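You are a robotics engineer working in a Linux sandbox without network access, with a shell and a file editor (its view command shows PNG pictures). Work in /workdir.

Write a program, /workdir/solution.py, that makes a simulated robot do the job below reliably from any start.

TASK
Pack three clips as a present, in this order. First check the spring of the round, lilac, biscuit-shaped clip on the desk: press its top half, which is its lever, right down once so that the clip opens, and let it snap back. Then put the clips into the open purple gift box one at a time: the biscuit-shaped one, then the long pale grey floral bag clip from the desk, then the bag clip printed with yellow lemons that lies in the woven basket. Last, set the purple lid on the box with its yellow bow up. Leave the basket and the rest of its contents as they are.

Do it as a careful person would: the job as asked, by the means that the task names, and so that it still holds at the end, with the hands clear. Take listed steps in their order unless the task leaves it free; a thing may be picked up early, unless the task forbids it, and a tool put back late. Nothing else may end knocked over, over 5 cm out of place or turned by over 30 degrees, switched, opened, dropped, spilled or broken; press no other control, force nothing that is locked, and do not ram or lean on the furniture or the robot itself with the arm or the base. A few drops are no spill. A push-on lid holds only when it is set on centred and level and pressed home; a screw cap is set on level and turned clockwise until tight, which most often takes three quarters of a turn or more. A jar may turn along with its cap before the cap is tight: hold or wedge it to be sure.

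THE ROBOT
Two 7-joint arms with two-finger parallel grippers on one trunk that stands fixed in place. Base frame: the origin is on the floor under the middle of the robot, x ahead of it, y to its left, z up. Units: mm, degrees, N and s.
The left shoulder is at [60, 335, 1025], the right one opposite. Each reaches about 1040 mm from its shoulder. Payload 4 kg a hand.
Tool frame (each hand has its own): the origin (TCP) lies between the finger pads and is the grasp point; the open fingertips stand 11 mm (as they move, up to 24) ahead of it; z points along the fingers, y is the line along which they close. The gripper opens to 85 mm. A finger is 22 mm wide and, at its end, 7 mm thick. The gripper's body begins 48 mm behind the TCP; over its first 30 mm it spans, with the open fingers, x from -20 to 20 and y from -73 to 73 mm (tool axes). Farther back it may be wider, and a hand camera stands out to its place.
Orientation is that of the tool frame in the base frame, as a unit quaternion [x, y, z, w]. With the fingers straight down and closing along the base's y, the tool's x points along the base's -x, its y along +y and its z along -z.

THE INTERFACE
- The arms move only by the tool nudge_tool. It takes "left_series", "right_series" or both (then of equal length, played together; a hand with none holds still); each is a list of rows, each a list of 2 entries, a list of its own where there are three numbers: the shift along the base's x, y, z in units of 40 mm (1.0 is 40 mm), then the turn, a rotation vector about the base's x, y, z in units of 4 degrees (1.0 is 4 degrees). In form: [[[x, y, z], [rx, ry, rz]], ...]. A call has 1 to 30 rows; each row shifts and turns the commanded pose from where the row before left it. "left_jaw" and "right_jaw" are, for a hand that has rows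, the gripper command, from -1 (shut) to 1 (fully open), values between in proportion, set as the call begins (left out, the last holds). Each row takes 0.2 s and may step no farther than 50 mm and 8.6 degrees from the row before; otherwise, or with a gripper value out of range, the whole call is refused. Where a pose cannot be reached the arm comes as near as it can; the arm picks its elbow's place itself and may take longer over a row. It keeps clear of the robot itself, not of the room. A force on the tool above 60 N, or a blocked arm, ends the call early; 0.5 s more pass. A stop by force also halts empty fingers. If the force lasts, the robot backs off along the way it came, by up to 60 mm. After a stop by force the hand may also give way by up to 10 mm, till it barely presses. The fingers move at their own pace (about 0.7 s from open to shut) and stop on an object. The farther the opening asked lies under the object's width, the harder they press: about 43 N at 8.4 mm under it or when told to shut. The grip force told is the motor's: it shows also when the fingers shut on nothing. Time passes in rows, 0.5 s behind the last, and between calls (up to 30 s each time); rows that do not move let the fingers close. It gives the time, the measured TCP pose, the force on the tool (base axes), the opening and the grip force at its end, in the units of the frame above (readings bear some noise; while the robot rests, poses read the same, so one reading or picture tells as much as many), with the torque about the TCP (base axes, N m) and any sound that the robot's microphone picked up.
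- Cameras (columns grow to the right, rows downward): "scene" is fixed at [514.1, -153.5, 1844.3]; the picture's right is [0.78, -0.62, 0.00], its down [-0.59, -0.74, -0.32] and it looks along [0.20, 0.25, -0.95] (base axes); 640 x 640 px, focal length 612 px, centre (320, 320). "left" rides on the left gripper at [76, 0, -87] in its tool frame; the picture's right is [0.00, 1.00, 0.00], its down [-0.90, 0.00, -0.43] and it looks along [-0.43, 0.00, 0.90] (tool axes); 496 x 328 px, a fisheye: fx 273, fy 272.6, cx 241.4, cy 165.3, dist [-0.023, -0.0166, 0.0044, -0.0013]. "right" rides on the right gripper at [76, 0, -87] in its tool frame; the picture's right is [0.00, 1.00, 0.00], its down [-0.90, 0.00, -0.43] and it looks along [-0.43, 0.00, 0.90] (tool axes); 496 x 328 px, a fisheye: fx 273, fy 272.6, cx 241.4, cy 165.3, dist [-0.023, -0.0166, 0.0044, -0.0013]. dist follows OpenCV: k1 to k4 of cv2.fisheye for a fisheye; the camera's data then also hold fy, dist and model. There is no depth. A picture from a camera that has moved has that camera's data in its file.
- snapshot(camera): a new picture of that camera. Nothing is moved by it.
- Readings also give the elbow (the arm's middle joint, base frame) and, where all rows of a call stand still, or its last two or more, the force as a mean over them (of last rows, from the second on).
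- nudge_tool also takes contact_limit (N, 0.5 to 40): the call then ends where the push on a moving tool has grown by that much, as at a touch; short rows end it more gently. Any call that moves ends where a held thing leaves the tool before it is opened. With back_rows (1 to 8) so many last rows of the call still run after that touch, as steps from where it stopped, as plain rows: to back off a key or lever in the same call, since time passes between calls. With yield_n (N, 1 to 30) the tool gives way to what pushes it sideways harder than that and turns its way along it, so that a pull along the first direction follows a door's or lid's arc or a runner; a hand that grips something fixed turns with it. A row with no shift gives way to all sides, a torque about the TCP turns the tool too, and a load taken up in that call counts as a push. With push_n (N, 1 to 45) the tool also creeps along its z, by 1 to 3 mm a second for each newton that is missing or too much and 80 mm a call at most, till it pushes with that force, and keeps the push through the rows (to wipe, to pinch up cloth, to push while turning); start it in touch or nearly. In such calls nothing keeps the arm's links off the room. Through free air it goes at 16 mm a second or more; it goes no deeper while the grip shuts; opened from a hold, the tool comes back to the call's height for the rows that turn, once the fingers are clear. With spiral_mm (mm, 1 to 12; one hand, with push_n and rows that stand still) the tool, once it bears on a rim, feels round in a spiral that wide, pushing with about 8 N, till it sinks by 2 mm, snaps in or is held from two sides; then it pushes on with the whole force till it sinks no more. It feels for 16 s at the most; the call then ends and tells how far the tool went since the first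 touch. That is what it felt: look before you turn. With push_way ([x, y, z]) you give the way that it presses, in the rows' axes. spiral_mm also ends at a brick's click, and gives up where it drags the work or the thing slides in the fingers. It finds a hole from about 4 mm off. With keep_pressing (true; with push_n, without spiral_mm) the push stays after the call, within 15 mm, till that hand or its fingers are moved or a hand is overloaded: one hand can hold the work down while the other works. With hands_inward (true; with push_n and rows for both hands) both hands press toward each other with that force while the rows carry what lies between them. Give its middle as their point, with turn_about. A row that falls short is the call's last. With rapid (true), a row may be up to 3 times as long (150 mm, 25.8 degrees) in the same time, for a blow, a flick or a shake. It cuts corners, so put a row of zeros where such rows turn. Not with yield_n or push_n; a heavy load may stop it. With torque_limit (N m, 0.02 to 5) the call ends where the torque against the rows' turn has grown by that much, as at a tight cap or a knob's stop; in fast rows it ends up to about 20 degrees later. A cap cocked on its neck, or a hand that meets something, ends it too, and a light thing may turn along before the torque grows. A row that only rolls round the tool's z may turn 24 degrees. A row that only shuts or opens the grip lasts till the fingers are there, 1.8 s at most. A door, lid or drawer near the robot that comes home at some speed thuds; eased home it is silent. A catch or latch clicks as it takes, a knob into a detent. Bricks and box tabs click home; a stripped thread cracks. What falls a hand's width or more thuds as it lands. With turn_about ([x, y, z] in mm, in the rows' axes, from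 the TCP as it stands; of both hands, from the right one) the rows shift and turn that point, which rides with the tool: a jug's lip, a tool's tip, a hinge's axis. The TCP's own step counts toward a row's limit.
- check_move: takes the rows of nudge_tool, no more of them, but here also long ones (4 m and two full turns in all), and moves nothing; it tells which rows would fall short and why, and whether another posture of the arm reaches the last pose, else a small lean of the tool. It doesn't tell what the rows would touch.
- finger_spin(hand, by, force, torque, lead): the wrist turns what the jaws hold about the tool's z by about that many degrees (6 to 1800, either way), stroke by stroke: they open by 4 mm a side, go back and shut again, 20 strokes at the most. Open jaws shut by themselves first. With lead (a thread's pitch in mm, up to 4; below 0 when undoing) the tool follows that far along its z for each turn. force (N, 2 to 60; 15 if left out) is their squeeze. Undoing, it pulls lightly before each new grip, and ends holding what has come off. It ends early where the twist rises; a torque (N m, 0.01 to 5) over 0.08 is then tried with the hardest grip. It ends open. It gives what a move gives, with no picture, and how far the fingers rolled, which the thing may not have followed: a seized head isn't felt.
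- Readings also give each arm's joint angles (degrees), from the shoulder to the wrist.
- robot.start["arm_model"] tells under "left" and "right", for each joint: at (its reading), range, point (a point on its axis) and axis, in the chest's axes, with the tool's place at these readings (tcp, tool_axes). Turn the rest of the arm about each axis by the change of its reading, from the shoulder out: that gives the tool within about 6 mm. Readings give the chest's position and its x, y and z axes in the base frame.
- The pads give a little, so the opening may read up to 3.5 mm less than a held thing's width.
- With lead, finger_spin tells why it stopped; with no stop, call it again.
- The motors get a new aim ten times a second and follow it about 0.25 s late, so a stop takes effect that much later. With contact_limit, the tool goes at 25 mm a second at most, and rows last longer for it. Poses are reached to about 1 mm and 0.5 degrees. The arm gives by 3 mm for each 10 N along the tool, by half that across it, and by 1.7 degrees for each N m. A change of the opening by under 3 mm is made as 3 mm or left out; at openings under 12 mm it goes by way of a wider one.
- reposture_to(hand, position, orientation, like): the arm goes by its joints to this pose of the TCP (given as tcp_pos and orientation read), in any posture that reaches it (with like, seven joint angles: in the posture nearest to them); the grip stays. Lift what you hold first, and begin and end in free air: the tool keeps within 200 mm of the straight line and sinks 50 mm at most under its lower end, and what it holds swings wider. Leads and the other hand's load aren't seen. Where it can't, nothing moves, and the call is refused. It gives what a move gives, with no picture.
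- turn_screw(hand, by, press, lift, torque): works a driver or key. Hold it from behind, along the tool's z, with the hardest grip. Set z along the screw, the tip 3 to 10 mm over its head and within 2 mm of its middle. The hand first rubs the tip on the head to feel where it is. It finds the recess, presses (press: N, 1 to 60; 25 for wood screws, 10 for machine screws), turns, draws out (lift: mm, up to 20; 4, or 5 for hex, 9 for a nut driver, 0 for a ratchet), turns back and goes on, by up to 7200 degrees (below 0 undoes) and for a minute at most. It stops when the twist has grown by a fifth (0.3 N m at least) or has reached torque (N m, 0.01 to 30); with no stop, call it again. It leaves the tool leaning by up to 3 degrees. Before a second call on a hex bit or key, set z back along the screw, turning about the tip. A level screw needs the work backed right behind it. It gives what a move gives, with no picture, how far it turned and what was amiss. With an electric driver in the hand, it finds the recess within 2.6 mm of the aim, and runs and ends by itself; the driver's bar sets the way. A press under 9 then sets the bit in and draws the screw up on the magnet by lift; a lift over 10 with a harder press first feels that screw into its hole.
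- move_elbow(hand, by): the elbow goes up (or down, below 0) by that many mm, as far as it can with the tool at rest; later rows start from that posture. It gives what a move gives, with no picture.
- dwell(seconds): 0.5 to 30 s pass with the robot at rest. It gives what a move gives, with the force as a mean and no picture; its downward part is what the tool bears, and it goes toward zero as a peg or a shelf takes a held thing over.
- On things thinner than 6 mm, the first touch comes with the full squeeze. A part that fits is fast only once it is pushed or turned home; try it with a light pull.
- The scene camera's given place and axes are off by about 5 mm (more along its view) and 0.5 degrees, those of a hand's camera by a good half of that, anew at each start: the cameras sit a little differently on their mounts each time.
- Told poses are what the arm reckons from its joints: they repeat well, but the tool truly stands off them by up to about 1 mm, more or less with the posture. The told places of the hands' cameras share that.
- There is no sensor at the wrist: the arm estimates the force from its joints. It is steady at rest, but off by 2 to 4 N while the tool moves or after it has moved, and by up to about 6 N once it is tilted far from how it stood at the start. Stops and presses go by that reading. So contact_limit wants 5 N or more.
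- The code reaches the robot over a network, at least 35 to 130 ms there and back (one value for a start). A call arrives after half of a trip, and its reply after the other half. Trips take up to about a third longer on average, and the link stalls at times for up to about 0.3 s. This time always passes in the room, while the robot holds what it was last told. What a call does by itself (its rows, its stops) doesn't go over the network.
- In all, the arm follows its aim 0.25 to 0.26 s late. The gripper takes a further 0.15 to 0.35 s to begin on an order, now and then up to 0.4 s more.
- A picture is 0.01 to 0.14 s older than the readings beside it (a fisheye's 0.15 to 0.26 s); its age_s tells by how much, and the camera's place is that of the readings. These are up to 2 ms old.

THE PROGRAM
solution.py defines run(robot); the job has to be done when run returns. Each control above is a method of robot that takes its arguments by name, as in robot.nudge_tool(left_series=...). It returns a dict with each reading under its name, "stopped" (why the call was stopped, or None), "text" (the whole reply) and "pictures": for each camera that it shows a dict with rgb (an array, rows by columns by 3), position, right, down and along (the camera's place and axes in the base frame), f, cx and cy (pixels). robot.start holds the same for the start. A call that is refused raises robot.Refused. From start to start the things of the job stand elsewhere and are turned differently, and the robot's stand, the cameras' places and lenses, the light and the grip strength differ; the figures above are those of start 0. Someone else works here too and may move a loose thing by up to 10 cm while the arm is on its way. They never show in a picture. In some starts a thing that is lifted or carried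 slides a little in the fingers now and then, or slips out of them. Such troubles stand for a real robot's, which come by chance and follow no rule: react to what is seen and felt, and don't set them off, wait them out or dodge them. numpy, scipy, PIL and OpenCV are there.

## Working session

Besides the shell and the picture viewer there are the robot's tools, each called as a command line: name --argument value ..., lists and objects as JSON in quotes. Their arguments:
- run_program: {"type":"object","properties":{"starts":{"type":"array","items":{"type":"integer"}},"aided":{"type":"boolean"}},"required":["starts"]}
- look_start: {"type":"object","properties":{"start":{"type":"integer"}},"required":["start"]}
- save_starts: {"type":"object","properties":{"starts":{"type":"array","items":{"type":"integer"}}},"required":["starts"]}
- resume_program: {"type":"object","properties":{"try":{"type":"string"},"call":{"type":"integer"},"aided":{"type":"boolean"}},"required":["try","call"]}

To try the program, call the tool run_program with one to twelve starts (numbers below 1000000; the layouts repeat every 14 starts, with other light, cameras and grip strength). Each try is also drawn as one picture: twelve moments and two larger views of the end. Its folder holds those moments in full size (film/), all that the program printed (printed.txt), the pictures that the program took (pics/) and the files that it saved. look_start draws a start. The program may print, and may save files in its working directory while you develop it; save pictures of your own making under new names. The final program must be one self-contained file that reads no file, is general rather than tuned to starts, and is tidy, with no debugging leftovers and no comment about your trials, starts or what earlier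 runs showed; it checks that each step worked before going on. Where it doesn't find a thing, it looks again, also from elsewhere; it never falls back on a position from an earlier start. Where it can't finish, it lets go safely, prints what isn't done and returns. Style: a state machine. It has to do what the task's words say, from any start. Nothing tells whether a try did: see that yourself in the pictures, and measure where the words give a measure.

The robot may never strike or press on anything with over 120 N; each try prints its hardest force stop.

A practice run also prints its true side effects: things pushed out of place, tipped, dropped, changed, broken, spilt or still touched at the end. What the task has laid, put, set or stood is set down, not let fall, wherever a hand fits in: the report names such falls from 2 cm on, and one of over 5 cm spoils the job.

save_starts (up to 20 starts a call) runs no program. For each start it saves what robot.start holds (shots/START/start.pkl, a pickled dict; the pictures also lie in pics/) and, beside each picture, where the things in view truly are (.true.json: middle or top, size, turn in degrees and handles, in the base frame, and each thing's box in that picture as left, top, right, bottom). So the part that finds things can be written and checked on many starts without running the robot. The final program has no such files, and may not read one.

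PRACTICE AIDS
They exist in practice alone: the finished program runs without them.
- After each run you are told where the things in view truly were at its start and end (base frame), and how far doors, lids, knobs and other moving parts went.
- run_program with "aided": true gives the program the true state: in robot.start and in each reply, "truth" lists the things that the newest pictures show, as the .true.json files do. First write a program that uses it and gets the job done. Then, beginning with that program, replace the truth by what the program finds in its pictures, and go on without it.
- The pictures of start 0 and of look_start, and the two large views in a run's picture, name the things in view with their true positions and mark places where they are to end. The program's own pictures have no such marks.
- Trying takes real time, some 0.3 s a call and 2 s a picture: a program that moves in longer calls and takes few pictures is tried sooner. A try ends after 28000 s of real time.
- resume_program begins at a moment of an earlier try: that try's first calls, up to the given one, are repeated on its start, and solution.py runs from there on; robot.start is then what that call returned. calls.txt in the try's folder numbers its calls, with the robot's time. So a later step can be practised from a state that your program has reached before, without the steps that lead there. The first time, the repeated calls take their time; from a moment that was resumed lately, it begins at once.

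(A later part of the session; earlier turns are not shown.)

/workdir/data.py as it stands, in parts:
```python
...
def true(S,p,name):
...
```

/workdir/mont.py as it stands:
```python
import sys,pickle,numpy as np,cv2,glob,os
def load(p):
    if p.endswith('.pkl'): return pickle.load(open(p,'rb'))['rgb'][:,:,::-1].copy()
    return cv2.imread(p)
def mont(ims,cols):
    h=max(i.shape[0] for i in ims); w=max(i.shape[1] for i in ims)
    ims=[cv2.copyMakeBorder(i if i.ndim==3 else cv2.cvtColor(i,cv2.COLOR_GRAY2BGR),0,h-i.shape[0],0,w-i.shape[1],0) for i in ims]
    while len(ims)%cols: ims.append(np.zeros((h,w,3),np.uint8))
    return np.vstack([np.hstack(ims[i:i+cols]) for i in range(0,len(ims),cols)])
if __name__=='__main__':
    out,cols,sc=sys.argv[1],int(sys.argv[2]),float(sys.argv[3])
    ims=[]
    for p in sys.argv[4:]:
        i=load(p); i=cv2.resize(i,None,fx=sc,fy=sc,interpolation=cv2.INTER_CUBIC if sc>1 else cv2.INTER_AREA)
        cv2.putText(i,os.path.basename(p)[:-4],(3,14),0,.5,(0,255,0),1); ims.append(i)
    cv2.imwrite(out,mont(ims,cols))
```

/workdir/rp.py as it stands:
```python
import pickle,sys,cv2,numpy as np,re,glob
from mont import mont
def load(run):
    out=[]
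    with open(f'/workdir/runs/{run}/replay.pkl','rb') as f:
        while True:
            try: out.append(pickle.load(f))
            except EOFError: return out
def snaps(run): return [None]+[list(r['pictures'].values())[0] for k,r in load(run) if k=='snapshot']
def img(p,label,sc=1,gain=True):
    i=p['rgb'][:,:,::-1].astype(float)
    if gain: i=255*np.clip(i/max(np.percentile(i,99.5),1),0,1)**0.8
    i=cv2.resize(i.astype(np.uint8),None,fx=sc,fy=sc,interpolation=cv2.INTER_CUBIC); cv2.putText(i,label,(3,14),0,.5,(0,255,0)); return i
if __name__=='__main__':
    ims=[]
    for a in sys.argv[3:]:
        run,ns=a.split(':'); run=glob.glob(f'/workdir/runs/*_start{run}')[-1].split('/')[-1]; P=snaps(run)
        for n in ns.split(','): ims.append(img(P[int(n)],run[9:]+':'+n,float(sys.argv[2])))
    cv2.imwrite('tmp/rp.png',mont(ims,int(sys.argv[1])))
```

```bash
cd /workdir && cat src/c_plan.py
```

```text
# ---------------------------------------------------------------- planning

# A pitched hand reaches toward the box's corners, which leaves room for the next clip.
BEST_PITCH = {BISCUIT: 30, GREY: 22, LEMON: 15, LID: 0}


@dataclass
class Grasp:
    hand: str
    tool: Pose      # where the fingers close
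    width: float    # of the thing between the pads
    gap: float      # opening on the way down
    held: Pose      # the thing in the tool frame, once the pads have squared it up
    cost: float


@dataclass
class Placement:
    tool: Pose
    cost: float


def rest_on(tips, axes, floor):
    """TCP heights at which the lowest of the tips is at the floor's height."""
    return floor - (tips @ np.swapaxes(axes, -1, -2))[..., 2].min(-1)


def grasp_styles(name):
    """Ways to take a thing: (place along it, hand's heading to it, twist, width, gap, cost)."""
    if name == LID:
        return [(0, heading + BOW_SKEW, 0, KNOT_WIDTH, 44, 0) for heading in (0, 180)]
    if name == BISCUIT:
        return [(0, heading + off, 0, 40, 54, abs(off) * 0.06)
                for heading in (0, 180) for off in range(-60, 61, 15)]
    spots = [(19, twist, 34, 0) for twist in (-22, -11, 0, 11, 22)]
    spots += [(along, twist, width, cost) for twist in (-11, 0, 11)
              for along, width, cost in ((6, 33, 1), (-10, 28, 3), (-24, 27, 7))]
    across = [(along, heading, twist, width, width + 10 + abs(twist) * 0.15, cost + abs(twist) * 0.2)
              for along, twist, width, cost in spots for heading in (0, 180)]
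    return across + [(0, heading, 0, 75, FULL_GAP, 30) for heading in (90, -90)]


def plan_grasps(name, pose, others):
    """Reachable grasps of a thing that keep the hand off the others, the best first."""
    pitch, roll = grid(np.arange(-30, 41, 5), np.arange(-24, 25, 2))
    grasps = []
    for along, heading, twist, width, gap, style_cost in grasp_styles(name):
        axes = tool_axes(heading + twist, pitch, roll)
        tips = gripper_hull(width)[:8]
        at = [along, 0, 0] - (fingertip(width) - (9 if name == LID else 4)) * axes[..., 2]
        at[:, 2] = rest_on(tips, axes, LID_HEIGHT + 2.5 if name == LID else 1.8)
        higher_tip = Pose(at, axes).apply(tips)[:, :4, 2].reshape(-1, 2, 2).min(1).max(1)
        top = BOW_TOP - 4 if name == LID else clip_top(name, -30 if width > 70 else along)
        overlap = top - higher_tip
        tool = pose @ Pose(at, axes)
        room = least_clearance(tool.apply(gripper_hull(gap + 1)), others)
        eyes = tool.apply(CAMERA_AT)[:, 0] + NEAR * UP
        cost = (style_cost + np.abs(roll) * 0.8 + np.abs(pitch - BEST_PITCH[name]) * 0.1
                + np.maximum(7 - overlap, 0) * 2 + np.maximum(14 - room, 0) ** 2 * 0.15
                + sight_cost(eyes, pose.at, others) * 0.2)
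        for hand in HANDS:
            usable = in_reach(hand, tool) & (room > 3) & (overlap > 2.5)
            for value in np.unique(pitch[usable]):
                best = np.argmin(np.where(usable & (pitch == value), cost, np.inf))
                # The pads square a clip up, but hardly by its round end.
                yields = twist - (np.clip(twist, -13, 13) if along > 10 else 0)
                gripped = pose.nudged([along, 0, 0, 0, 0, yields]).nudged([-along, 0, 0, 0, 0, 0])
                held = tool[best].inverse() @ gripped
                grasps.append(Grasp(hand, tool[best], width, gap, held, float(cost[best])))
    return sorted(grasps, key=lambda grasp: grasp.cost)


def levelled(held):
    """Tool axes at which a held thing lies level with its x along the base's."""
    return held.axes.T


def plan_stowing(name, hand, held, width, box, packed):
    """The pose inside the box from which a clip drops least and lies most to one side."""
    hull = gripper_hull(min(width + 7, FULL_GAP))
    tips = gripper_hull(width)[:8]
    underside = held.apply(clip_underside(name))
    square = -split_lean(levelled(held))[0] + box.yaw + 45
    quarter, off, tip, cant = grid([0, 90, 180, 270], [-8, 0, 8], [-14, -7, 0, 7, 14], [-8, 0, 8])
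    heading = direction(box.yaw + 45 + quarter + off)
    sideways = np.cross(UP, heading)
    axes = (turn(cant[:, None] * heading - tip[:, None] * sideways)
            @ turn_z(square + quarter + off) @ levelled(held))
    forward, aside = grid(np.arange(-12, 13, 4), np.arange(-9, 10, 3))
    floor, rim = box.at[2] + BOX_FLOOR, box.at[2] + BOX_HEIGHT
    best = None
    for index, orientation in enumerate(axes):
        low = np.vstack([underside, tips, hull[:8]]) @ orientation.T
        height = floor + 1.5 - low[:, 2].min()
        at_rim = orientation[:, 2] * (rim - height) / orientation[2, 2]
        at = box.at - at_rim + np.outer(forward, heading[index]) + np.outer(aside, sideways[index])
        at[:, 2] = height
        points = at[:, None] + low
        under = np.full(points.shape[:2], floor)
        for other, pose in packed.items():
            under = np.maximum(under, height_over(other, pose, points, 3.0) + 1)
        at[:, 2] += (under + 1.5 - points[..., 2]).max(1)
        tool = Pose(at, np.broadcast_to(orientation, (len(at), 3, 3)))
        local = box.local(tool.apply(np.vstack([hull, underside])))
        inside = BOX_INNER - np.abs(local[..., :2]).max(-1)
        room = above_and_beside(inside, local[..., 2] - BOX_HEIGHT).min(1)
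        middle = (tool @ held).at
        stacked = (under[:, :len(underside)] > floor).mean(1)
        central = np.maximum(1 - np.linalg.norm(local[:, len(hull):, :2], axis=-1) / 60, 0)
        in_the_way = central @ clip_top(name, clip_underside(name)[:, 0]) / len(underside)
        cost = ((middle[:, 2] - floor) * 0.6 + np.maximum(middle[:, 2] - floor - 14, 0) * 2
                + stacked * 20 + np.maximum(9 - room, 0) ** 2 * 0.5
                + in_the_way * (2.5 if len(packed) < 2 else 0))
        cost[~in_reach(hand, tool) | (room < 3)] = np.inf
        choice = np.argmin(cost)
        if cost[choice] < (best.cost if best else np.inf):
            best = Placement(tool[choice], float(cost[choice]))
    return best


def plan_capping(hand, held, box):
    """The tool pose that seats a held lid on the box."""
    seated = box.at + UP * LID_SEAT
    best = None
    for quarter in (0, 90, 180, 270):
        tool = Pose(seated, turn_z(box.yaw + quarter)) @ held.inverse()
        if in_reach(hand, tool) and in_reach(hand, tool.shifted(UP * (LID_HEIGHT + 8))):
            heading, lean = split_lean(tool.axes)
            swing = abs(wrap(heading - bearing(tool.at - SHOULDER[hand])))
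            cost = swing * 0.02 + np.linalg.norm(lean) * 0.3
            if best is None or cost < best.cost:
                best = Placement(tool, float(cost))
    return best


def alike(one, other):
    return (np.linalg.norm(one.at - other.at) < 10
            and np.linalg.norm(rotation_vector(one.axes @ other.axes.T)) < 14)


def plan_transfer(name, pose, others, box, packed, failed):
    """The grasp that serves both picking a thing up and putting it in or on the box."""
    grasps = plan_grasps(name, pose, others)
    grasps = [grasp for grasp in grasps
              if not any(alike(grasp.tool, tool) for tool in failed)] or grasps
    best, best_cost, tried = None, np.inf, set()
    for grasp in grasps:
        kind = (grasp.hand, *np.round(grasp.held.axes[2] * 8))
        if name != LID and (kind in tried or len(tried) >= 14):
            continue
        tried.add(kind)
        if name == LID:
            placement = plan_capping(grasp.hand, grasp.held, box)
        else:
            placement = plan_stowing(name, grasp.hand, grasp.held, grasp.width, box, packed)
        if placement and grasp.cost + placement.cost < best_cost:
            best, best_cost = grasp, grasp.cost + placement.cost
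    return best or (grasps[0] if grasps else None)


def plan_setting_down(name, hand, held, spots, others):
    """The tool pose that lays a held thing on a free spot, as near to both arms as may be."""
    best = None
    for spot in spots:
        yaws = np.arange(0, 360, 15.0)
        lying = Pose(np.tile(spot.at, (len(yaws), 1)), turn_z(spot.yaw + yaws))
        tool = lying @ held.inverse()
        room = np.minimum(least_clearance(tool.apply(gripper_hull(60)), others),
                          least_clearance(lying.apply(block(name)), others))
        cost = (max(np.linalg.norm(spot.at - shoulder) for shoulder in SHOULDER.values()) * 0.1
                + np.abs(wrap(yaws)) * 0.02 + np.maximum(40 - room, 0))
        cost[~in_reach(hand, tool) | (room < 10)] = np.inf
        choice = np.argmin(cost)
        if cost[choice] < (best.cost if best else np.inf):
            best = Placement(tool[choice], float(cost[choice]))
    return best


def plan_press(pose, others):
    """Hand and tool pose at which shut fingertips lie on the biscuit's lever when it is down."""
    heading, off, pitch, roll = grid([90, -90, 0, 180], [-20, 0, 20], np.arange(-20, 21, 4),
                                     np.arange(-20, 21, 4))
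    axes = tool_axes(pose.yaw + heading + off, pitch, roll)
    tips = gripper_hull(0)[:8]
    reach_in = np.abs((tips - fingertip(0) * UP) @ np.swapaxes(axes, 1, 2) @ pose.axes[:, 0]).max(1)
    at = pose.at + np.outer(10.5 + reach_in, pose.axes[:, 0]) - fingertip(0) * axes[..., 2]
    at[:, 2] = pose.at[2] + LEVER_DOWN + fingertip(0) * -axes[:, 2, 2]
    tool = Pose(at, axes)
    room = least_clearance(tool.apply(gripper_hull(0)), others)
    outward_lean = np.degrees(axes[..., 2] @ pose.axes[:, 0])
    cost = (np.hypot(pitch, roll) * 0.5 + np.maximum(outward_lean, 0) * 0.3 + np.abs(off) * 0.1
            + (heading % 180 == 0) * 3 + np.maximum(16 - room, 0) ** 2 * 0.15
            + sight_cost(tool.apply(CAMERA_AT)[:, 0], pose.at, others) * 0.4)
    costs = np.array([np.where(in_reach(hand, tool) & (room > 3), cost, np.inf) for hand in HANDS])
    hand, best = np.unravel_index(np.argmin(costs), costs.shape)
    return (HANDS[hand], tool[best]) if np.isfinite(costs.min()) else None


def plan_view(hand, now, eye, target, things, wanted_swing):
    """A tool pose, clear above all things, that puts the camera near `eye` facing `target`."""
    heading, pitch, roll, rise = grid(np.arange(0, 360, 15), np.arange(-30, 46, 7.5),
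                                      np.arange(-30, 31, 10), [0, 25, 50])
    axes = tool_axes(heading, pitch, roll)
    eyes = eye + np.outer(rise, UP)
    tool = Pose(eyes - axes @ CAMERA_AT, axes)
    sight = ((target - eyes)[:, None] @ axes @ CAMERA_AXES)[:, 0]
    across = np.degrees(np.arctan2(sight[:, 0], sight[:, 2]))
    down = np.degrees(np.arctan2(sight[:, 1], sight[:, 2]))
    lowest = tool.at[:, 2] + (axes[:, 2] @ gripper_hull(FULL_GAP).T).min(1)
    radial = bearing(tool.at - SHOULDER[hand])
    swing = wrap(heading - radial)
    cost = np.abs(across) * 0.6 + np.abs(down + 8) + rise * 0.4
    if wanted_swing is None:
        cost += np.abs(swing - wrap(split_lean(now.axes)[0] - radial)) * 0.06
    else:
        cost += np.abs(swing - wanted_swing) * 0.5
    usable = (in_reach(hand, tool) & (lowest > CLEAR_Z) & (np.abs(across) < 30)
              & (down > -24) & (down < 12))
    usable[usable] = least_clearance(tool[usable].apply(gripper_hull(FULL_GAP)), things) > 15
    best = np.argmin(np.where(usable, cost, np.inf))
    return tool[best] if usable[best] else None
```

```bash
cd /workdir && python rp.py 2 1.5 107:2,4 110:2,4 && grep -n -m40 -E "find|fit|Setback|snap|REPOS" runs/010_start104/log.txt | cut -c1-170
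```

```text
4:    snap 1 scene
8:    snap 2 right
9:      find gift box (709.5 -167.3 760.5 y72.8 t0.0) d4.6 0.80/1.00
11:    snap 3 right
12:      find gift box (707.7 -168.4 760.5 y72.8 t0.0) d2.1 0.79/0.97
14:    snap 4 right
15:      find gift box (709.3 -166.2 760.6 y72.8 t0.0) d1.1 0.80/0.87
17:    snap 5 right
18:      find gift box (707.8 -163.9 760.6 y72.7 t0.0) d3.8 0.81/1.00
19:      fit calibrate gift box (707.1 -166.2 760.0 y72.7 t0.0) d2.6 0.81/1.00
21:    REPOSTURE
23:    snap 6 left
24:      find gift box (708.1 -169.1 760.0 y73.0 t0.0) d3.1 0.40/0.92
25:Setback in CALIBRATE: the gift box has been moved
29:    snap 7 left
30:      find gift box (703.3 -168.7 760.0 y73.0 t0.0) d4.6 0.42/0.98
32:    snap 8 scene
34:    snap 9 left
35:      find gift box (712.1 -163.5 760.0 y72.9 t0.0) d2.1 0.33/1.00
38:    snap 10 right
39:      find gift box (404.6 -483.3 760.0 y0.2 t0.0) d115.5 0.18/0.95
42:    snap 11 left
43:      find gift box (449.0 -107.6 760.0 y-0.3 t0.0) d150.2 0.31/0.66
45:    snap 12 left
46:      find gift box (448.7 84.3 760.0 y-0.1 t0.0) d110.4 0.29/0.80
48:    snap 13 left
49:      find gift box (418.1 273.0 759.9 y10.8 t0.0) d107.1 0.31/0.85
52:    snap 14 right
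53:      find gift box (738.1 -555.0 760.0 y44.3 t0.0) d85.9 0.18/0.88
55:    snap 15 right
56:      find gift box (707.5 -166.6 760.0 y-17.3 t0.0) d103.2 0.79/0.83
59:    snap 16 left
60:      find gift box (702.5 -168.9 760.0 y-17.0 t0.0) d5.5 0.40/1.00
62:    snap 17 left
63:      find gift box (872.4 118.6 760.0 y-22.5 t0.0) d150.3 0.24/1.00
65:    snap 18 left
66:      find gift box (867.1 280.7 760.0 y-21.6 t0.0) d96.1 0.28/0.66
67:Setback in CALIBRATE: the gift box is nowhere to be seen
71:    snap 19 scene
73:    snap 20 left
```

View /workdir/tmp/rp.png

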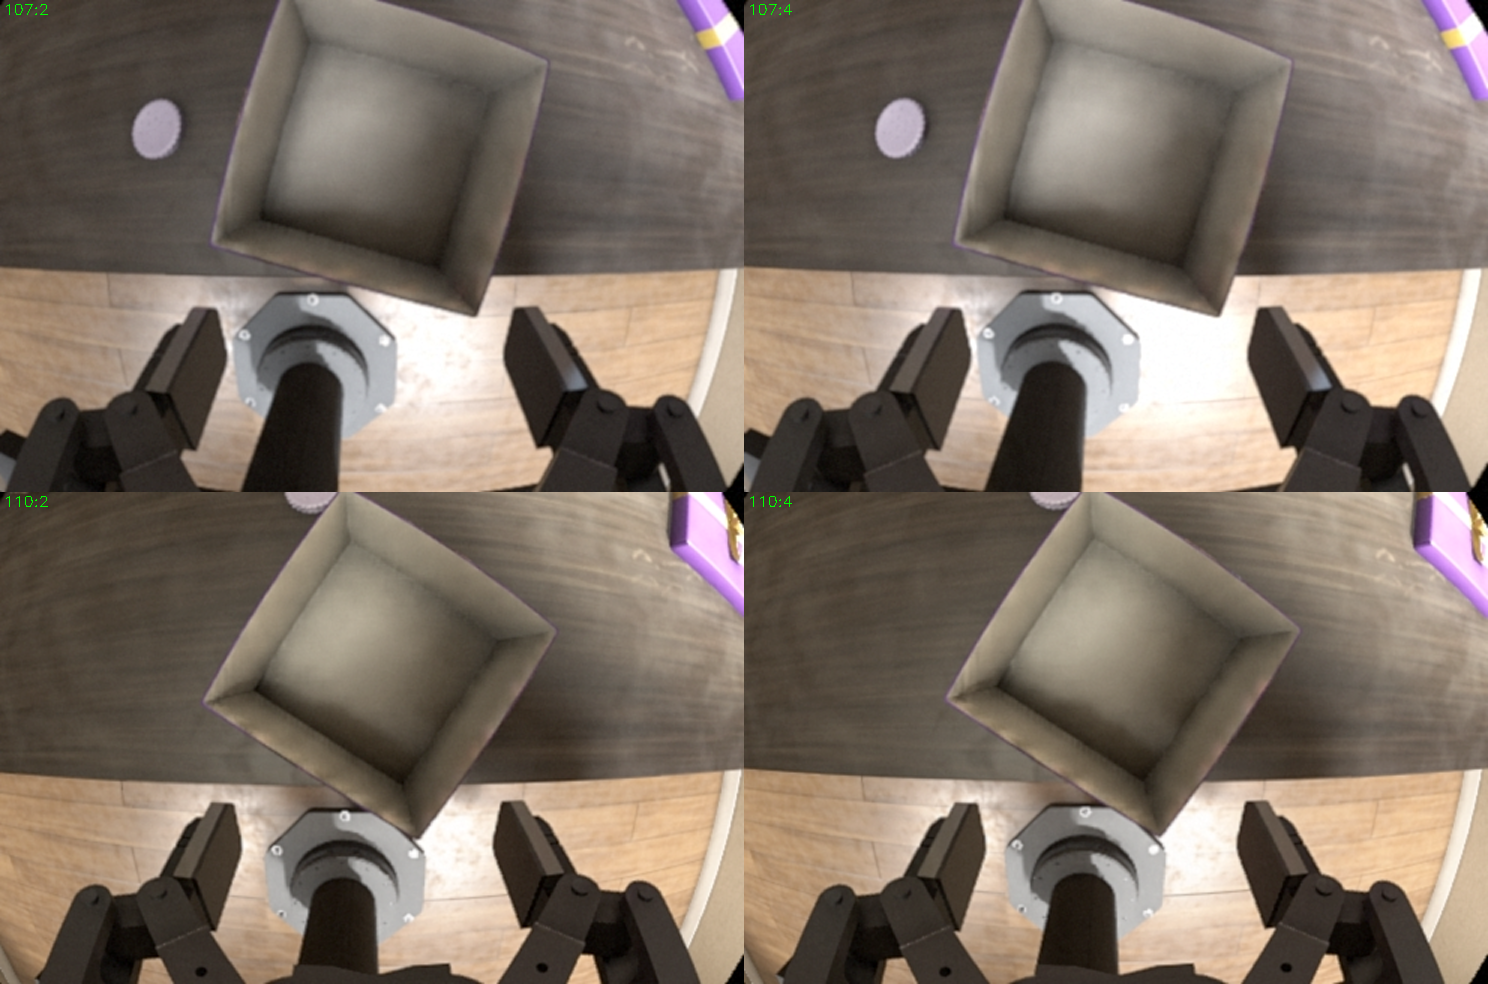

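```bash
cd /workdir && python rp.py 2 1.5 104:5,6,7 106:2 && cat vlib.py data.py t_hand.py t_scene.py t_find.py; ls runs | wc -l; ls shots
```

```text
import cv2,numpy as np
from data import *; from mont import mont; from truthlib import load_src
S=load_src('abcde'); np.set_printoptions(precision=2,suppress=True,linewidth=200)
def tool(p):
    h=p['camera']; return S.Pose(np.array(p['read'][h+'_tcp_pos'],float),S.Rotation.from_quat(p['read'][h+'_orientation']).as_matrix())
def view(p,M):
    v=S.View(p,M[p['camera']])
    if p['camera']!='scene': v.hide_fingers(tool(p),p['read'][p['camera']+'_finger_gap'])
    v.p=p; return v
def mounts(): return {'left':S.Mount(),'right':S.Mount(),'scene':S.Mount()}
def err(name,a,b):
    return np.r_[a.at-b.at,S.wrap(a.yaw-b.yaw,S.SYMMETRY.get(name,360))]
def draw(v,items,sc=2,crop=None,mask=True):
    i=v.p['rgb'][:,:,::-1].astype(float)
    if crop is not None:
        c,h=crop; uv=np.round(v.project(c)).astype(int); x0,y0=uv-h
        sub=i[max(y0,0):max(y0+2*h,1),max(x0,0):max(x0+2*h,1)]
        if sub.size: i=i*min(4,255/max(np.percentile(sub,99),1))
    i=np.clip(i,0,255).astype(np.uint8)
    if mask: i[(v.free==0)&(cv2.dilate(v.free,np.ones((3,3),np.uint8))>0)]=(255,0,0)
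    if crop is not None: i=cv2.warpAffine(i,np.array([[1,0,-x0],[0,1,-y0]],float),(2*h,2*h))
    else: x0=y0=0
    i=cv2.resize(i,None,fx=sc,fy=sc,interpolation=cv2.INTER_CUBIC)
    for name,pose,col in items:
        for e in S.EDGES[name]:
            for u in (v.project(pose.apply(e.points))-[x0,y0]+.5)*sc-.5: cv2.circle(i,tuple(np.round(u*8).astype(int).tolist()),8,col,-1,cv2.LINE_AA,3)
    cv2.putText(i,v.p['id'],(2,12),0,.4,(0,255,0)); return i
def calibrated(run,say=False):
    M=mounts(); P=pics(run,('box',))[:6]
    for h in S.HANDS:
        Q=[p for p in P if p['camera']==h]
        if not Q: continue
        b=true(S,Q[0],S.BOX)
        Q=[p for p in Q if true(S,p,S.BOX).distance(b)<3]
        s=S.fit(S.BOX,b,[view(p,M) for p in Q],reaches=(12,9,6,4,3,2,2,2),calibrate=True)
        if say: print(run[-8:],h,len(Q),'err',err(S.BOX,s.pose,b),'sc %.2f'%s.score,M[h].offset,np.sqrt(np.diag(np.linalg.inv(M[h].information))))
    return M
import pickle,glob,os,numpy as np
from truthlib import NAMES
KEY={v:k for k,v in NAMES.items()}
def runs(pat='00[6-8]_*'): return [r for r in sorted(glob.glob('/workdir/runs/'+pat)) if len(glob.glob(r+'/p*.pkl'))>5]
def pics(run,tags=None):
    out=[]
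    for f in sorted(glob.glob(run+'/p[0-9]*.pkl'),key=lambda f:int(os.path.basename(f)[1:].split('_')[0])):
        tag=os.path.basename(f)[:-4].split('_',1)[1]
        if tags is None or tag in tags:
            p=pickle.load(open(f,'rb')); p['file']=f; p['id']=os.path.basename(run).replace('start','')+'/'+os.path.basename(f)[:-4]; out.append(p)
    return out
def true(S,p,name):
    T=p['truth']
    if name==S.BISCUIT:
        t=T['biscuit clip lever']; a=t['axis']
        return S.Pose.flat(t['pivot'][0],t['pivot'][1],t['pivot'][2]-7,np.degrees(np.arctan2(-a[0],a[1])))
    t=T[KEY[name]]; h={S.LID:26,S.BOX:48}.get(name,5.5)
    z=t['foot_top_z'][0] if t['tilt']==0 else t['centre'][2]-h
    return S.Pose.flat(t['centre'][0],t['centre'][1],z,t['yaw']+(0 if name in(S.BOX,S.LID) else 90))
from vlib import *
import time,sys,pickle,os
name=getattr(S,sys.argv[1]); tags=sys.argv[2].split(','); half=float(sys.argv[3]) if len(sys.argv)>3 else 60
ims=[]
for r in runs():
    M=calibrated(r)
    for p in pics(r,tags):
        v=view(p,M); t=true(S,p,name); t0=time.time()
        C=S.search(name,v,[(t.at[0]-half,t.at[0]+half),(t.at[1]-half,t.at[1]+half)],t.at[2],3)
        F=[S.fit(name,c.pose,[v],reaches=(5,4,3,2,2)) for c in C]
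        ft=S.fit(name,t,[v],reaches=(5,4,3,2,2))
        ok=lambda f: f.pose.distance(t)<6 and (name==S.BISCUIT or abs(err(name,f.pose,t)[3])<12)
        print(p['id'].ljust(26),'%.1fs'%(time.time()-t0),' '.join(('*' if ok(f) else ' ')+'%.2f/%.2f'%(c.score,f.score) for c,f in zip(C,F)),'|',err(name,ft.pose,t)[[0,1,3]].round(1),'%.2f seen %.2f'%(ft.score,ft.seen))
        ims.append(draw(v,[(name,ft.pose,(0,255,0))],2,(t.at,60 if 'near' in p['tag'] or 'held' in p['tag'] else 45)) if name not in(S.LID,S.BOX) else draw(v,[(name,ft.pose,(0,255,0))],1))
cv2.imwrite('tmp/hand.png',mont(ims,9 if name not in(S.LID,S.BOX) else 4))
from vlib import *
import time,sys
def scenes():
    for r in runs():
        yield pics(r,('scene',))[0]
for name in [getattr(S,a) for a in sys.argv[1:]]:
    print(name)
    for p in scenes():
        v=view(p,mounts()); t0=time.time()
        t=true(S,p,S.LEMON).shifted([125,-48,-9]) if name==S.BASKET else true(S,p,name)
        C=S.search(name,v,S.DESK_AREA,769 if name==S.LEMON else 760); t1=time.time()-t0
        F=[S.fit(name,c.pose,[v],reaches=(3,2,2)) for c in C]
        print(p['id'][:8].ljust(8),'%.1fs'%t1,' '.join(('*' if c.pose.distance(t)<30 else ' ')+'%.2f/%.2f'%(c.score,f.score) for c,f in zip(C,F)),*[err(name,f.pose,t)[[0,1,3]].round() for f in F if f.pose.distance(t)<30][:1],*[f.pose.at[:2].round() for f in F if f.pose.distance(t)>30][:1])
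from vlib import *
import sys
rng=np.random.default_rng(0)
R={}
for r in runs():
    M=calibrated(r); P=pics(r); n=0
    for p in P:
        if p['tag']=='box': n+=1
        if p['tag'].endswith('packed') or (p['tag']=='box' and n==2):
            v=view(p,M); b=S.fit(S.BOX,true(S,p,S.BOX),[v]).pose
            R.setdefault('in '+p['tag'],[]).append(''.join('BGL'[k] if S.shows_in_box(c,v,b) else '-' for k,c in enumerate(S.CLIPS)))
        for name in S.CLIPS+(S.LID,):
            tag=name.split()[0]
            if p['tag'] in(tag,tag+'hover',tag+'near') or (name==S.BISCUIT and p['tag'] in('presshover','pressready')):
                v=view(p,M); t=true(S,p,name)
                if 'biscuit' in tag and p['tag']!=tag: v.hide(true(S,p,S.BOX).apply(S.block(S.BOX))) if S.sight_cost(v.camera.at,t.at,{S.BOX:true(S,p,S.BOX)})>0 else 0
                s=S.find(name,v,t.nudged([2,-1,0,0,0,2]),130)
                R.setdefault(p['tag']+' stay',[]).append('%.2f%s'%(s.clarity,'' if s.pose.distance(t)<3 else '!%.0f'%s.pose.distance(t)))
                g=t.shifted(80*S.direction(rng.uniform(0,360))); s=S.find(name,v,g,130)
                R.setdefault(p['tag']+' moved',[]).append('%.2f%s'%(s.clarity,'' if s.pose.distance(t)<3 else '!'))
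                v.hide(t.apply(S.block(name)*[1.1,1.1,1]),0)
                s=S.find(name,v,t.shifted((60 if name!=S.LID else 150)*S.direction(rng.uniform(0,360))),130)
                R.setdefault(p['tag']+' absent',[]).append('%.2f'%s.clarity)
for k in sorted(R): print(k.ljust(20),' '.join(sorted(R[k])))
37
0
1
10
11
12
13
14
15
16
17
18
19
2
3
4
5
6
7
8
9
```

View /workdir/tmp/rp.png

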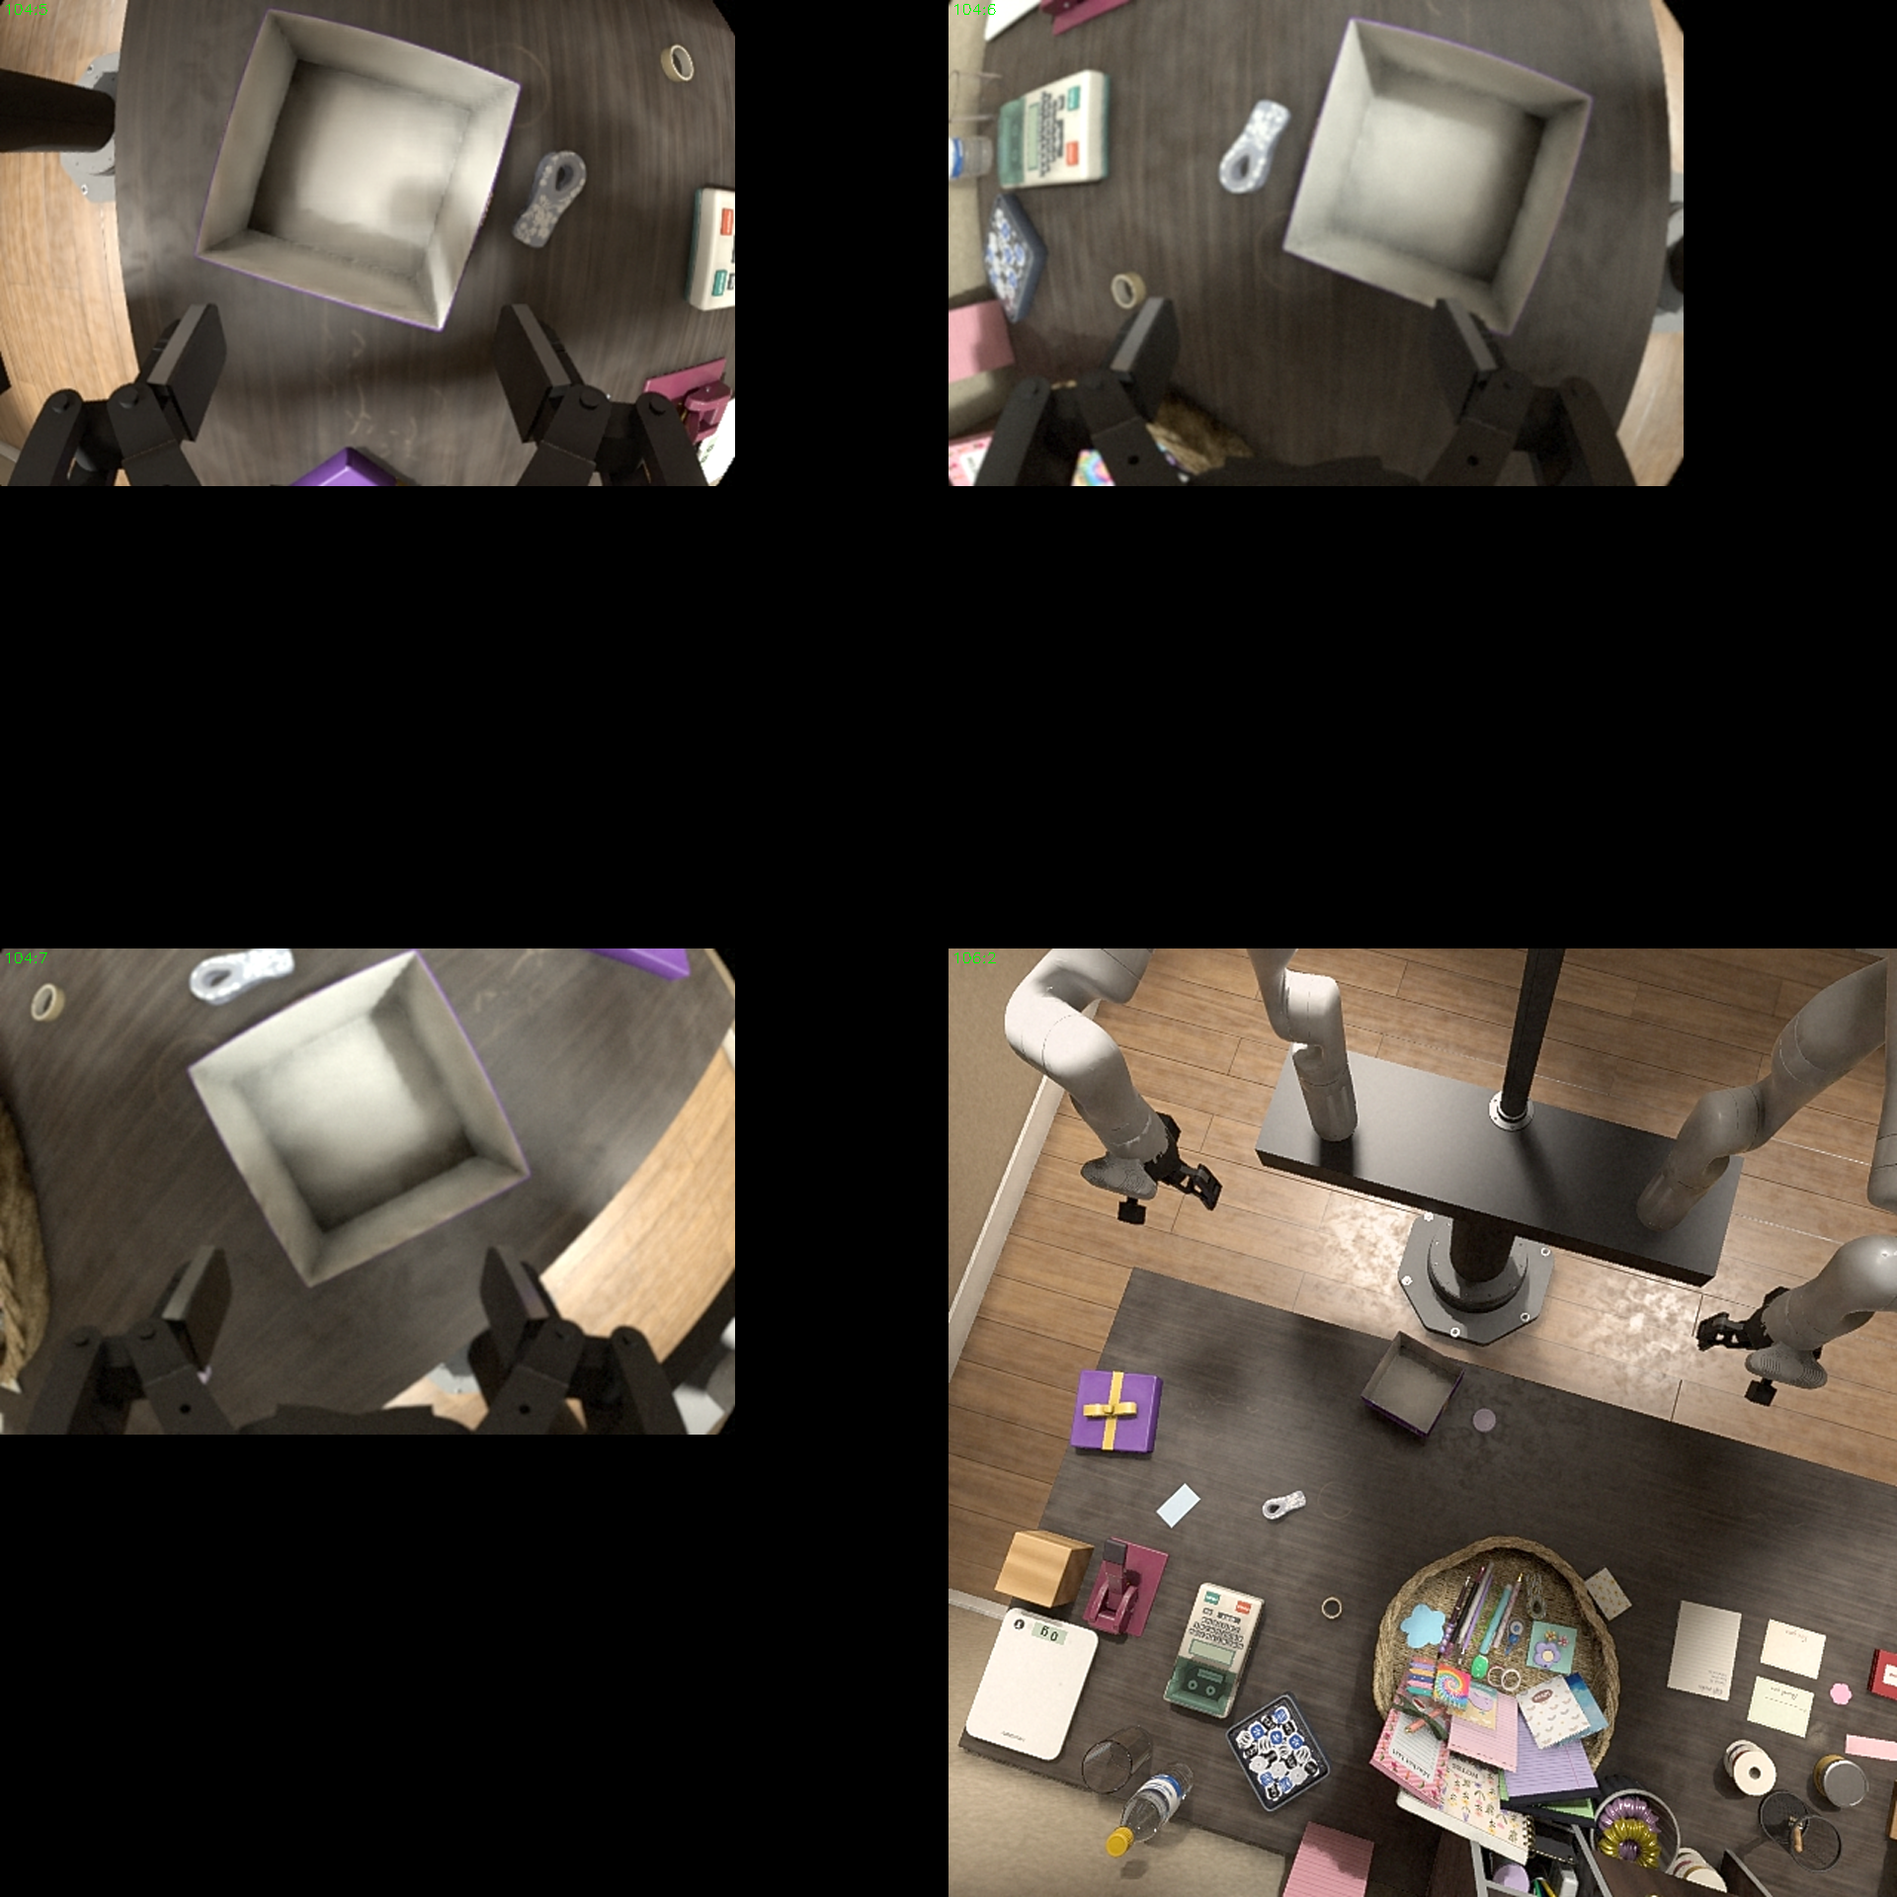

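save_starts --starts '[100,101,102,103,104,105,106,107,108,109,110,111,112,113,114,115,20,21,22,23]'

```text
shots/100: start.pkl, pics/000_scene.true.json, pics/000_right.true.json, pics/000_left.true.json
shots/101: start.pkl, pics/000_scene.true.json, pics/000_right.true.json, pics/000_left.true.json
shots/102: start.pkl, pics/000_scene.true.json, pics/000_right.true.json, pics/000_left.true.json
shots/103: start.pkl, pics/000_scene.true.json, pics/000_right.true.json, pics/000_left.true.json
shots/104: start.pkl, pics/000_scene.true.json, pics/000_right.true.json, pics/000_left.true.json
shots/105: start.pkl, pics/000_scene.true.json, pics/000_right.true.json, pics/000_left.true.json
shots/106: start.pkl, pics/000_scene.true.json, pics/000_right.true.json, pics/000_left.true.json
shots/107: start.pkl, pics/000_scene.true.json, pics/000_right.true.json, pics/000_left.true.json
shots/108: start.pkl, pics/000_scene.true.json, pics/000_right.true.json, pics/000_left.true.json
shots/109: start.pkl, pics/000_scene.true.json, pics/000_right.true.json, pics/000_left.true.json
shots/110: start.pkl, pics/000_scene.true.json, pics/000_right.true.json, pics/000_left.true.json
shots/111: start.pkl, pics/000_scene.true.json, pics/000_right.true.json, pics/000_left.true.json
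shots/112: start.pkl, pics/000_scene.true.json, pics/000_right.true.json, pics/000_left.true.json
shots/113: start.pkl, pics/000_scene.true.json, pics/000_right.true.json, pics/000_left.true.json
shots/114: start.pkl, pics/000_scene.true.json, pics/000_right.true.json, pics/000_left.true.json
shots/115: start.pkl, pics/000_scene.true.json, pics/000_right.true.json, pics/000_left.true.json
shots/20: start.pkl, pics/000_scene.true.json, pics/000_right.true.json, pics/000_left.true.json
shots/21: start.pkl, pics/000_scene.true.json, pics/000_right.true.json, pics/000_left.true.json
shots/22: start.pkl, pics/000_scene.true.json, pics/000_right.true.json, pics/000_left.true.json
shots/23: start.pkl, pics/000_scene.true.json, pics/000_right.true.json, pics/000_left.true.json
```

```bash
cd /workdir && ls runs/010_start104 | head -20; cat truthlib.py | head -40; ls shots/3 shots/3/pics; python -c "
import json;d=json.load(open('shots/3/pics/000_scene.true.json'));print(json.dumps(d)[:1500])"; df -h . | tail -1
```

```text
calls.txt
film
film.png
log.txt
pics
printed.txt
replay.pkl
solution.py
import json,pickle,glob,numpy as np
NAMES={'biscuit shaped clip':'biscuit clip','gift box':'gift box','grey floral bag clip':'grey floral clip','lemon print bag clip':'lemon clip','box lid':'lid'}
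def start_truth(s):
    T={}
    for k in [s]+[x for x in range(s%14,200,14)]:
        for f in glob.glob(f'shots/{k}/pics/*.true.json'):
            for t in json.load(open(f))['things']: T.setdefault(t['name'],t)
    return T
def poses(S,T):
    P={}
    for n,t in T.items():
        if n in NAMES:
            off={'gift box':0,'box lid':0}.get(n,90)
            P[NAMES[n]]=S.Pose.flat(t['centre'][0],t['centre'][1],t['foot_top_z'][0],t['yaw']+off)
    t=T.get('biscuit clip lever')
    if t and 'biscuit clip' not in P:
        a=t['axis']; P['biscuit clip']=S.Pose.flat(t['centre'][0],t['centre'][1],t['pivot'][2]-7,np.degrees(np.arctan2(-a[0],a[1])))
    return P
def load_src(parts='abcdefgh'):
    import types,sys
    m=types.ModuleType('S'); sys.modules['S']=m
    for f in sorted(glob.glob('/workdir/src/*.py')):
        if f.split('/')[-1][0] in parts: exec(compile(open(f).read(),f,'exec'),m.__dict__)
    return m
shots/3:
pics
start.pkl

shots/3/pics:
000_left.json
000_left.png
000_left.true.json
000_right.json
000_right.png
000_right.true.json
000_scene.json
000_scene.png
000_scene.true.json
{"time_s": 0.0, "things": [{"name": "biscuit clip lever", "centre": [487.0, 104.0, 770.0], "moves": "turns", "axis": [-0.88, -0.47, 0.0], "pivot": [487.0, 104.0, 767.0], "now": -0.0, "shut_open": [0.0, 16.0], "box": [350, 308, 375, 331]}, {"name": "biscuit shaped clip", "centre": [487.0, 103.0, 764.0], "size": [41.0, 41.0, 8.0], "yaw": 28.0, "tilt": 0, "foot_top_z": [760.0, 768.0], "box": [350, 317, 372, 333]}, {"name": "gift box", "centre": [574.0, -87.0, 808.0], "size": [131.0, 131.0, 97.0], "yaw": 5.0, "tilt": 0, "foot_top_z": [760.0, 857.0], "box": [210, 324, 311, 434]}, {"name": "grey floral bag clip", "centre": [742.0, -176.0, 765.0], "size": [34.0, 75.0, 11.0], "yaw": -124.0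, "tilt": 0, "foot_top_z": [760.0, 771.0], "box": [214, 482, 242, 520]}, {"name": "lemon print bag clip", "centre": [780.0, 233.0, 775.0], "size": [34.0, 75.0, 11.0], "yaw": -69.0, "tilt": 0, "foot_top_z": [769.0, 780.0], "box": [459, 459, 493, 494]}, {"name": "box lid", "centre": [487.0, -324.0, 786.0], "size": [139.0, 139.0, 52.0], "yaw": -30.0, "tilt": 0, "foot_top_z": [760.0, 812.0], "box": [63, 311, 174, 413]}]}
/dev/vda        252G  3.5G   78G   5% /
```

save_starts --starts '[1000,1001,1002,1003,1004,1005,1006,1007,1008,1009,1010,1011,1012,1013,1014,1015,1016,1017,1018,1019]'

```text
shots/1000: start.pkl, pics/000_scene.true.json, pics/000_right.true.json, pics/000_left.true.json
shots/1001: start.pkl, pics/000_scene.true.json, pics/000_right.true.json, pics/000_left.true.json
shots/1002: start.pkl, pics/000_scene.true.json, pics/000_right.true.json, pics/000_left.true.json
shots/1003: start.pkl, pics/000_scene.true.json, pics/000_right.true.json, pics/000_left.true.json
shots/1004: start.pkl, pics/000_scene.true.json, pics/000_right.true.json, pics/000_left.true.json
shots/1005: start.pkl, pics/000_scene.true.json, pics/000_right.true.json, pics/000_left.true.json
shots/1006: start.pkl, pics/000_scene.true.json, pics/000_right.true.json, pics/000_left.true.json
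shots/1007: start.pkl, pics/000_scene.true.json, pics/000_right.true.json, pics/000_left.true.json
shots/1008: start.pkl, pics/000_scene.true.json, pics/000_right.true.json, pics/000_left.true.json
shots/1009: start.pkl, pics/000_scene.true.json, pics/000_right.true.json, pics/000_left.true.json
shots/1010: start.pkl, pics/000_scene.true.json, pics/000_right.true.json, pics/000_left.true.json
shots/1011: start.pkl, pics/000_scene.true.json, pics/000_right.true.json, pics/000_left.true.json
shots/1012: start.pkl, pics/000_scene.true.json, pics/000_right.true.json, pics/000_left.true.json
shots/1013: start.pkl, pics/000_scene.true.json, pics/000_right.true.json, pics/000_left.true.json
shots/1014: start.pkl, pics/000_scene.true.json, pics/000_right.true.json, pics/000_left.true.json
shots/1015: start.pkl, pics/000_scene.true.json, pics/000_right.true.json, pics/000_left.true.json
shots/1016: start.pkl, pics/000_scene.true.json, pics/000_right.true.json, pics/000_left.true.json
shots/1017: start.pkl, pics/000_scene.true.json, pics/000_right.true.json, pics/000_left.true.json
shots/1018: start.pkl, pics/000_scene.true.json, pics/000_right.true.json, pics/000_left.true.json
shots/1019: start.pkl, pics/000_scene.true.json, pics/000_right.true.json, pics/000_left.true.json
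```

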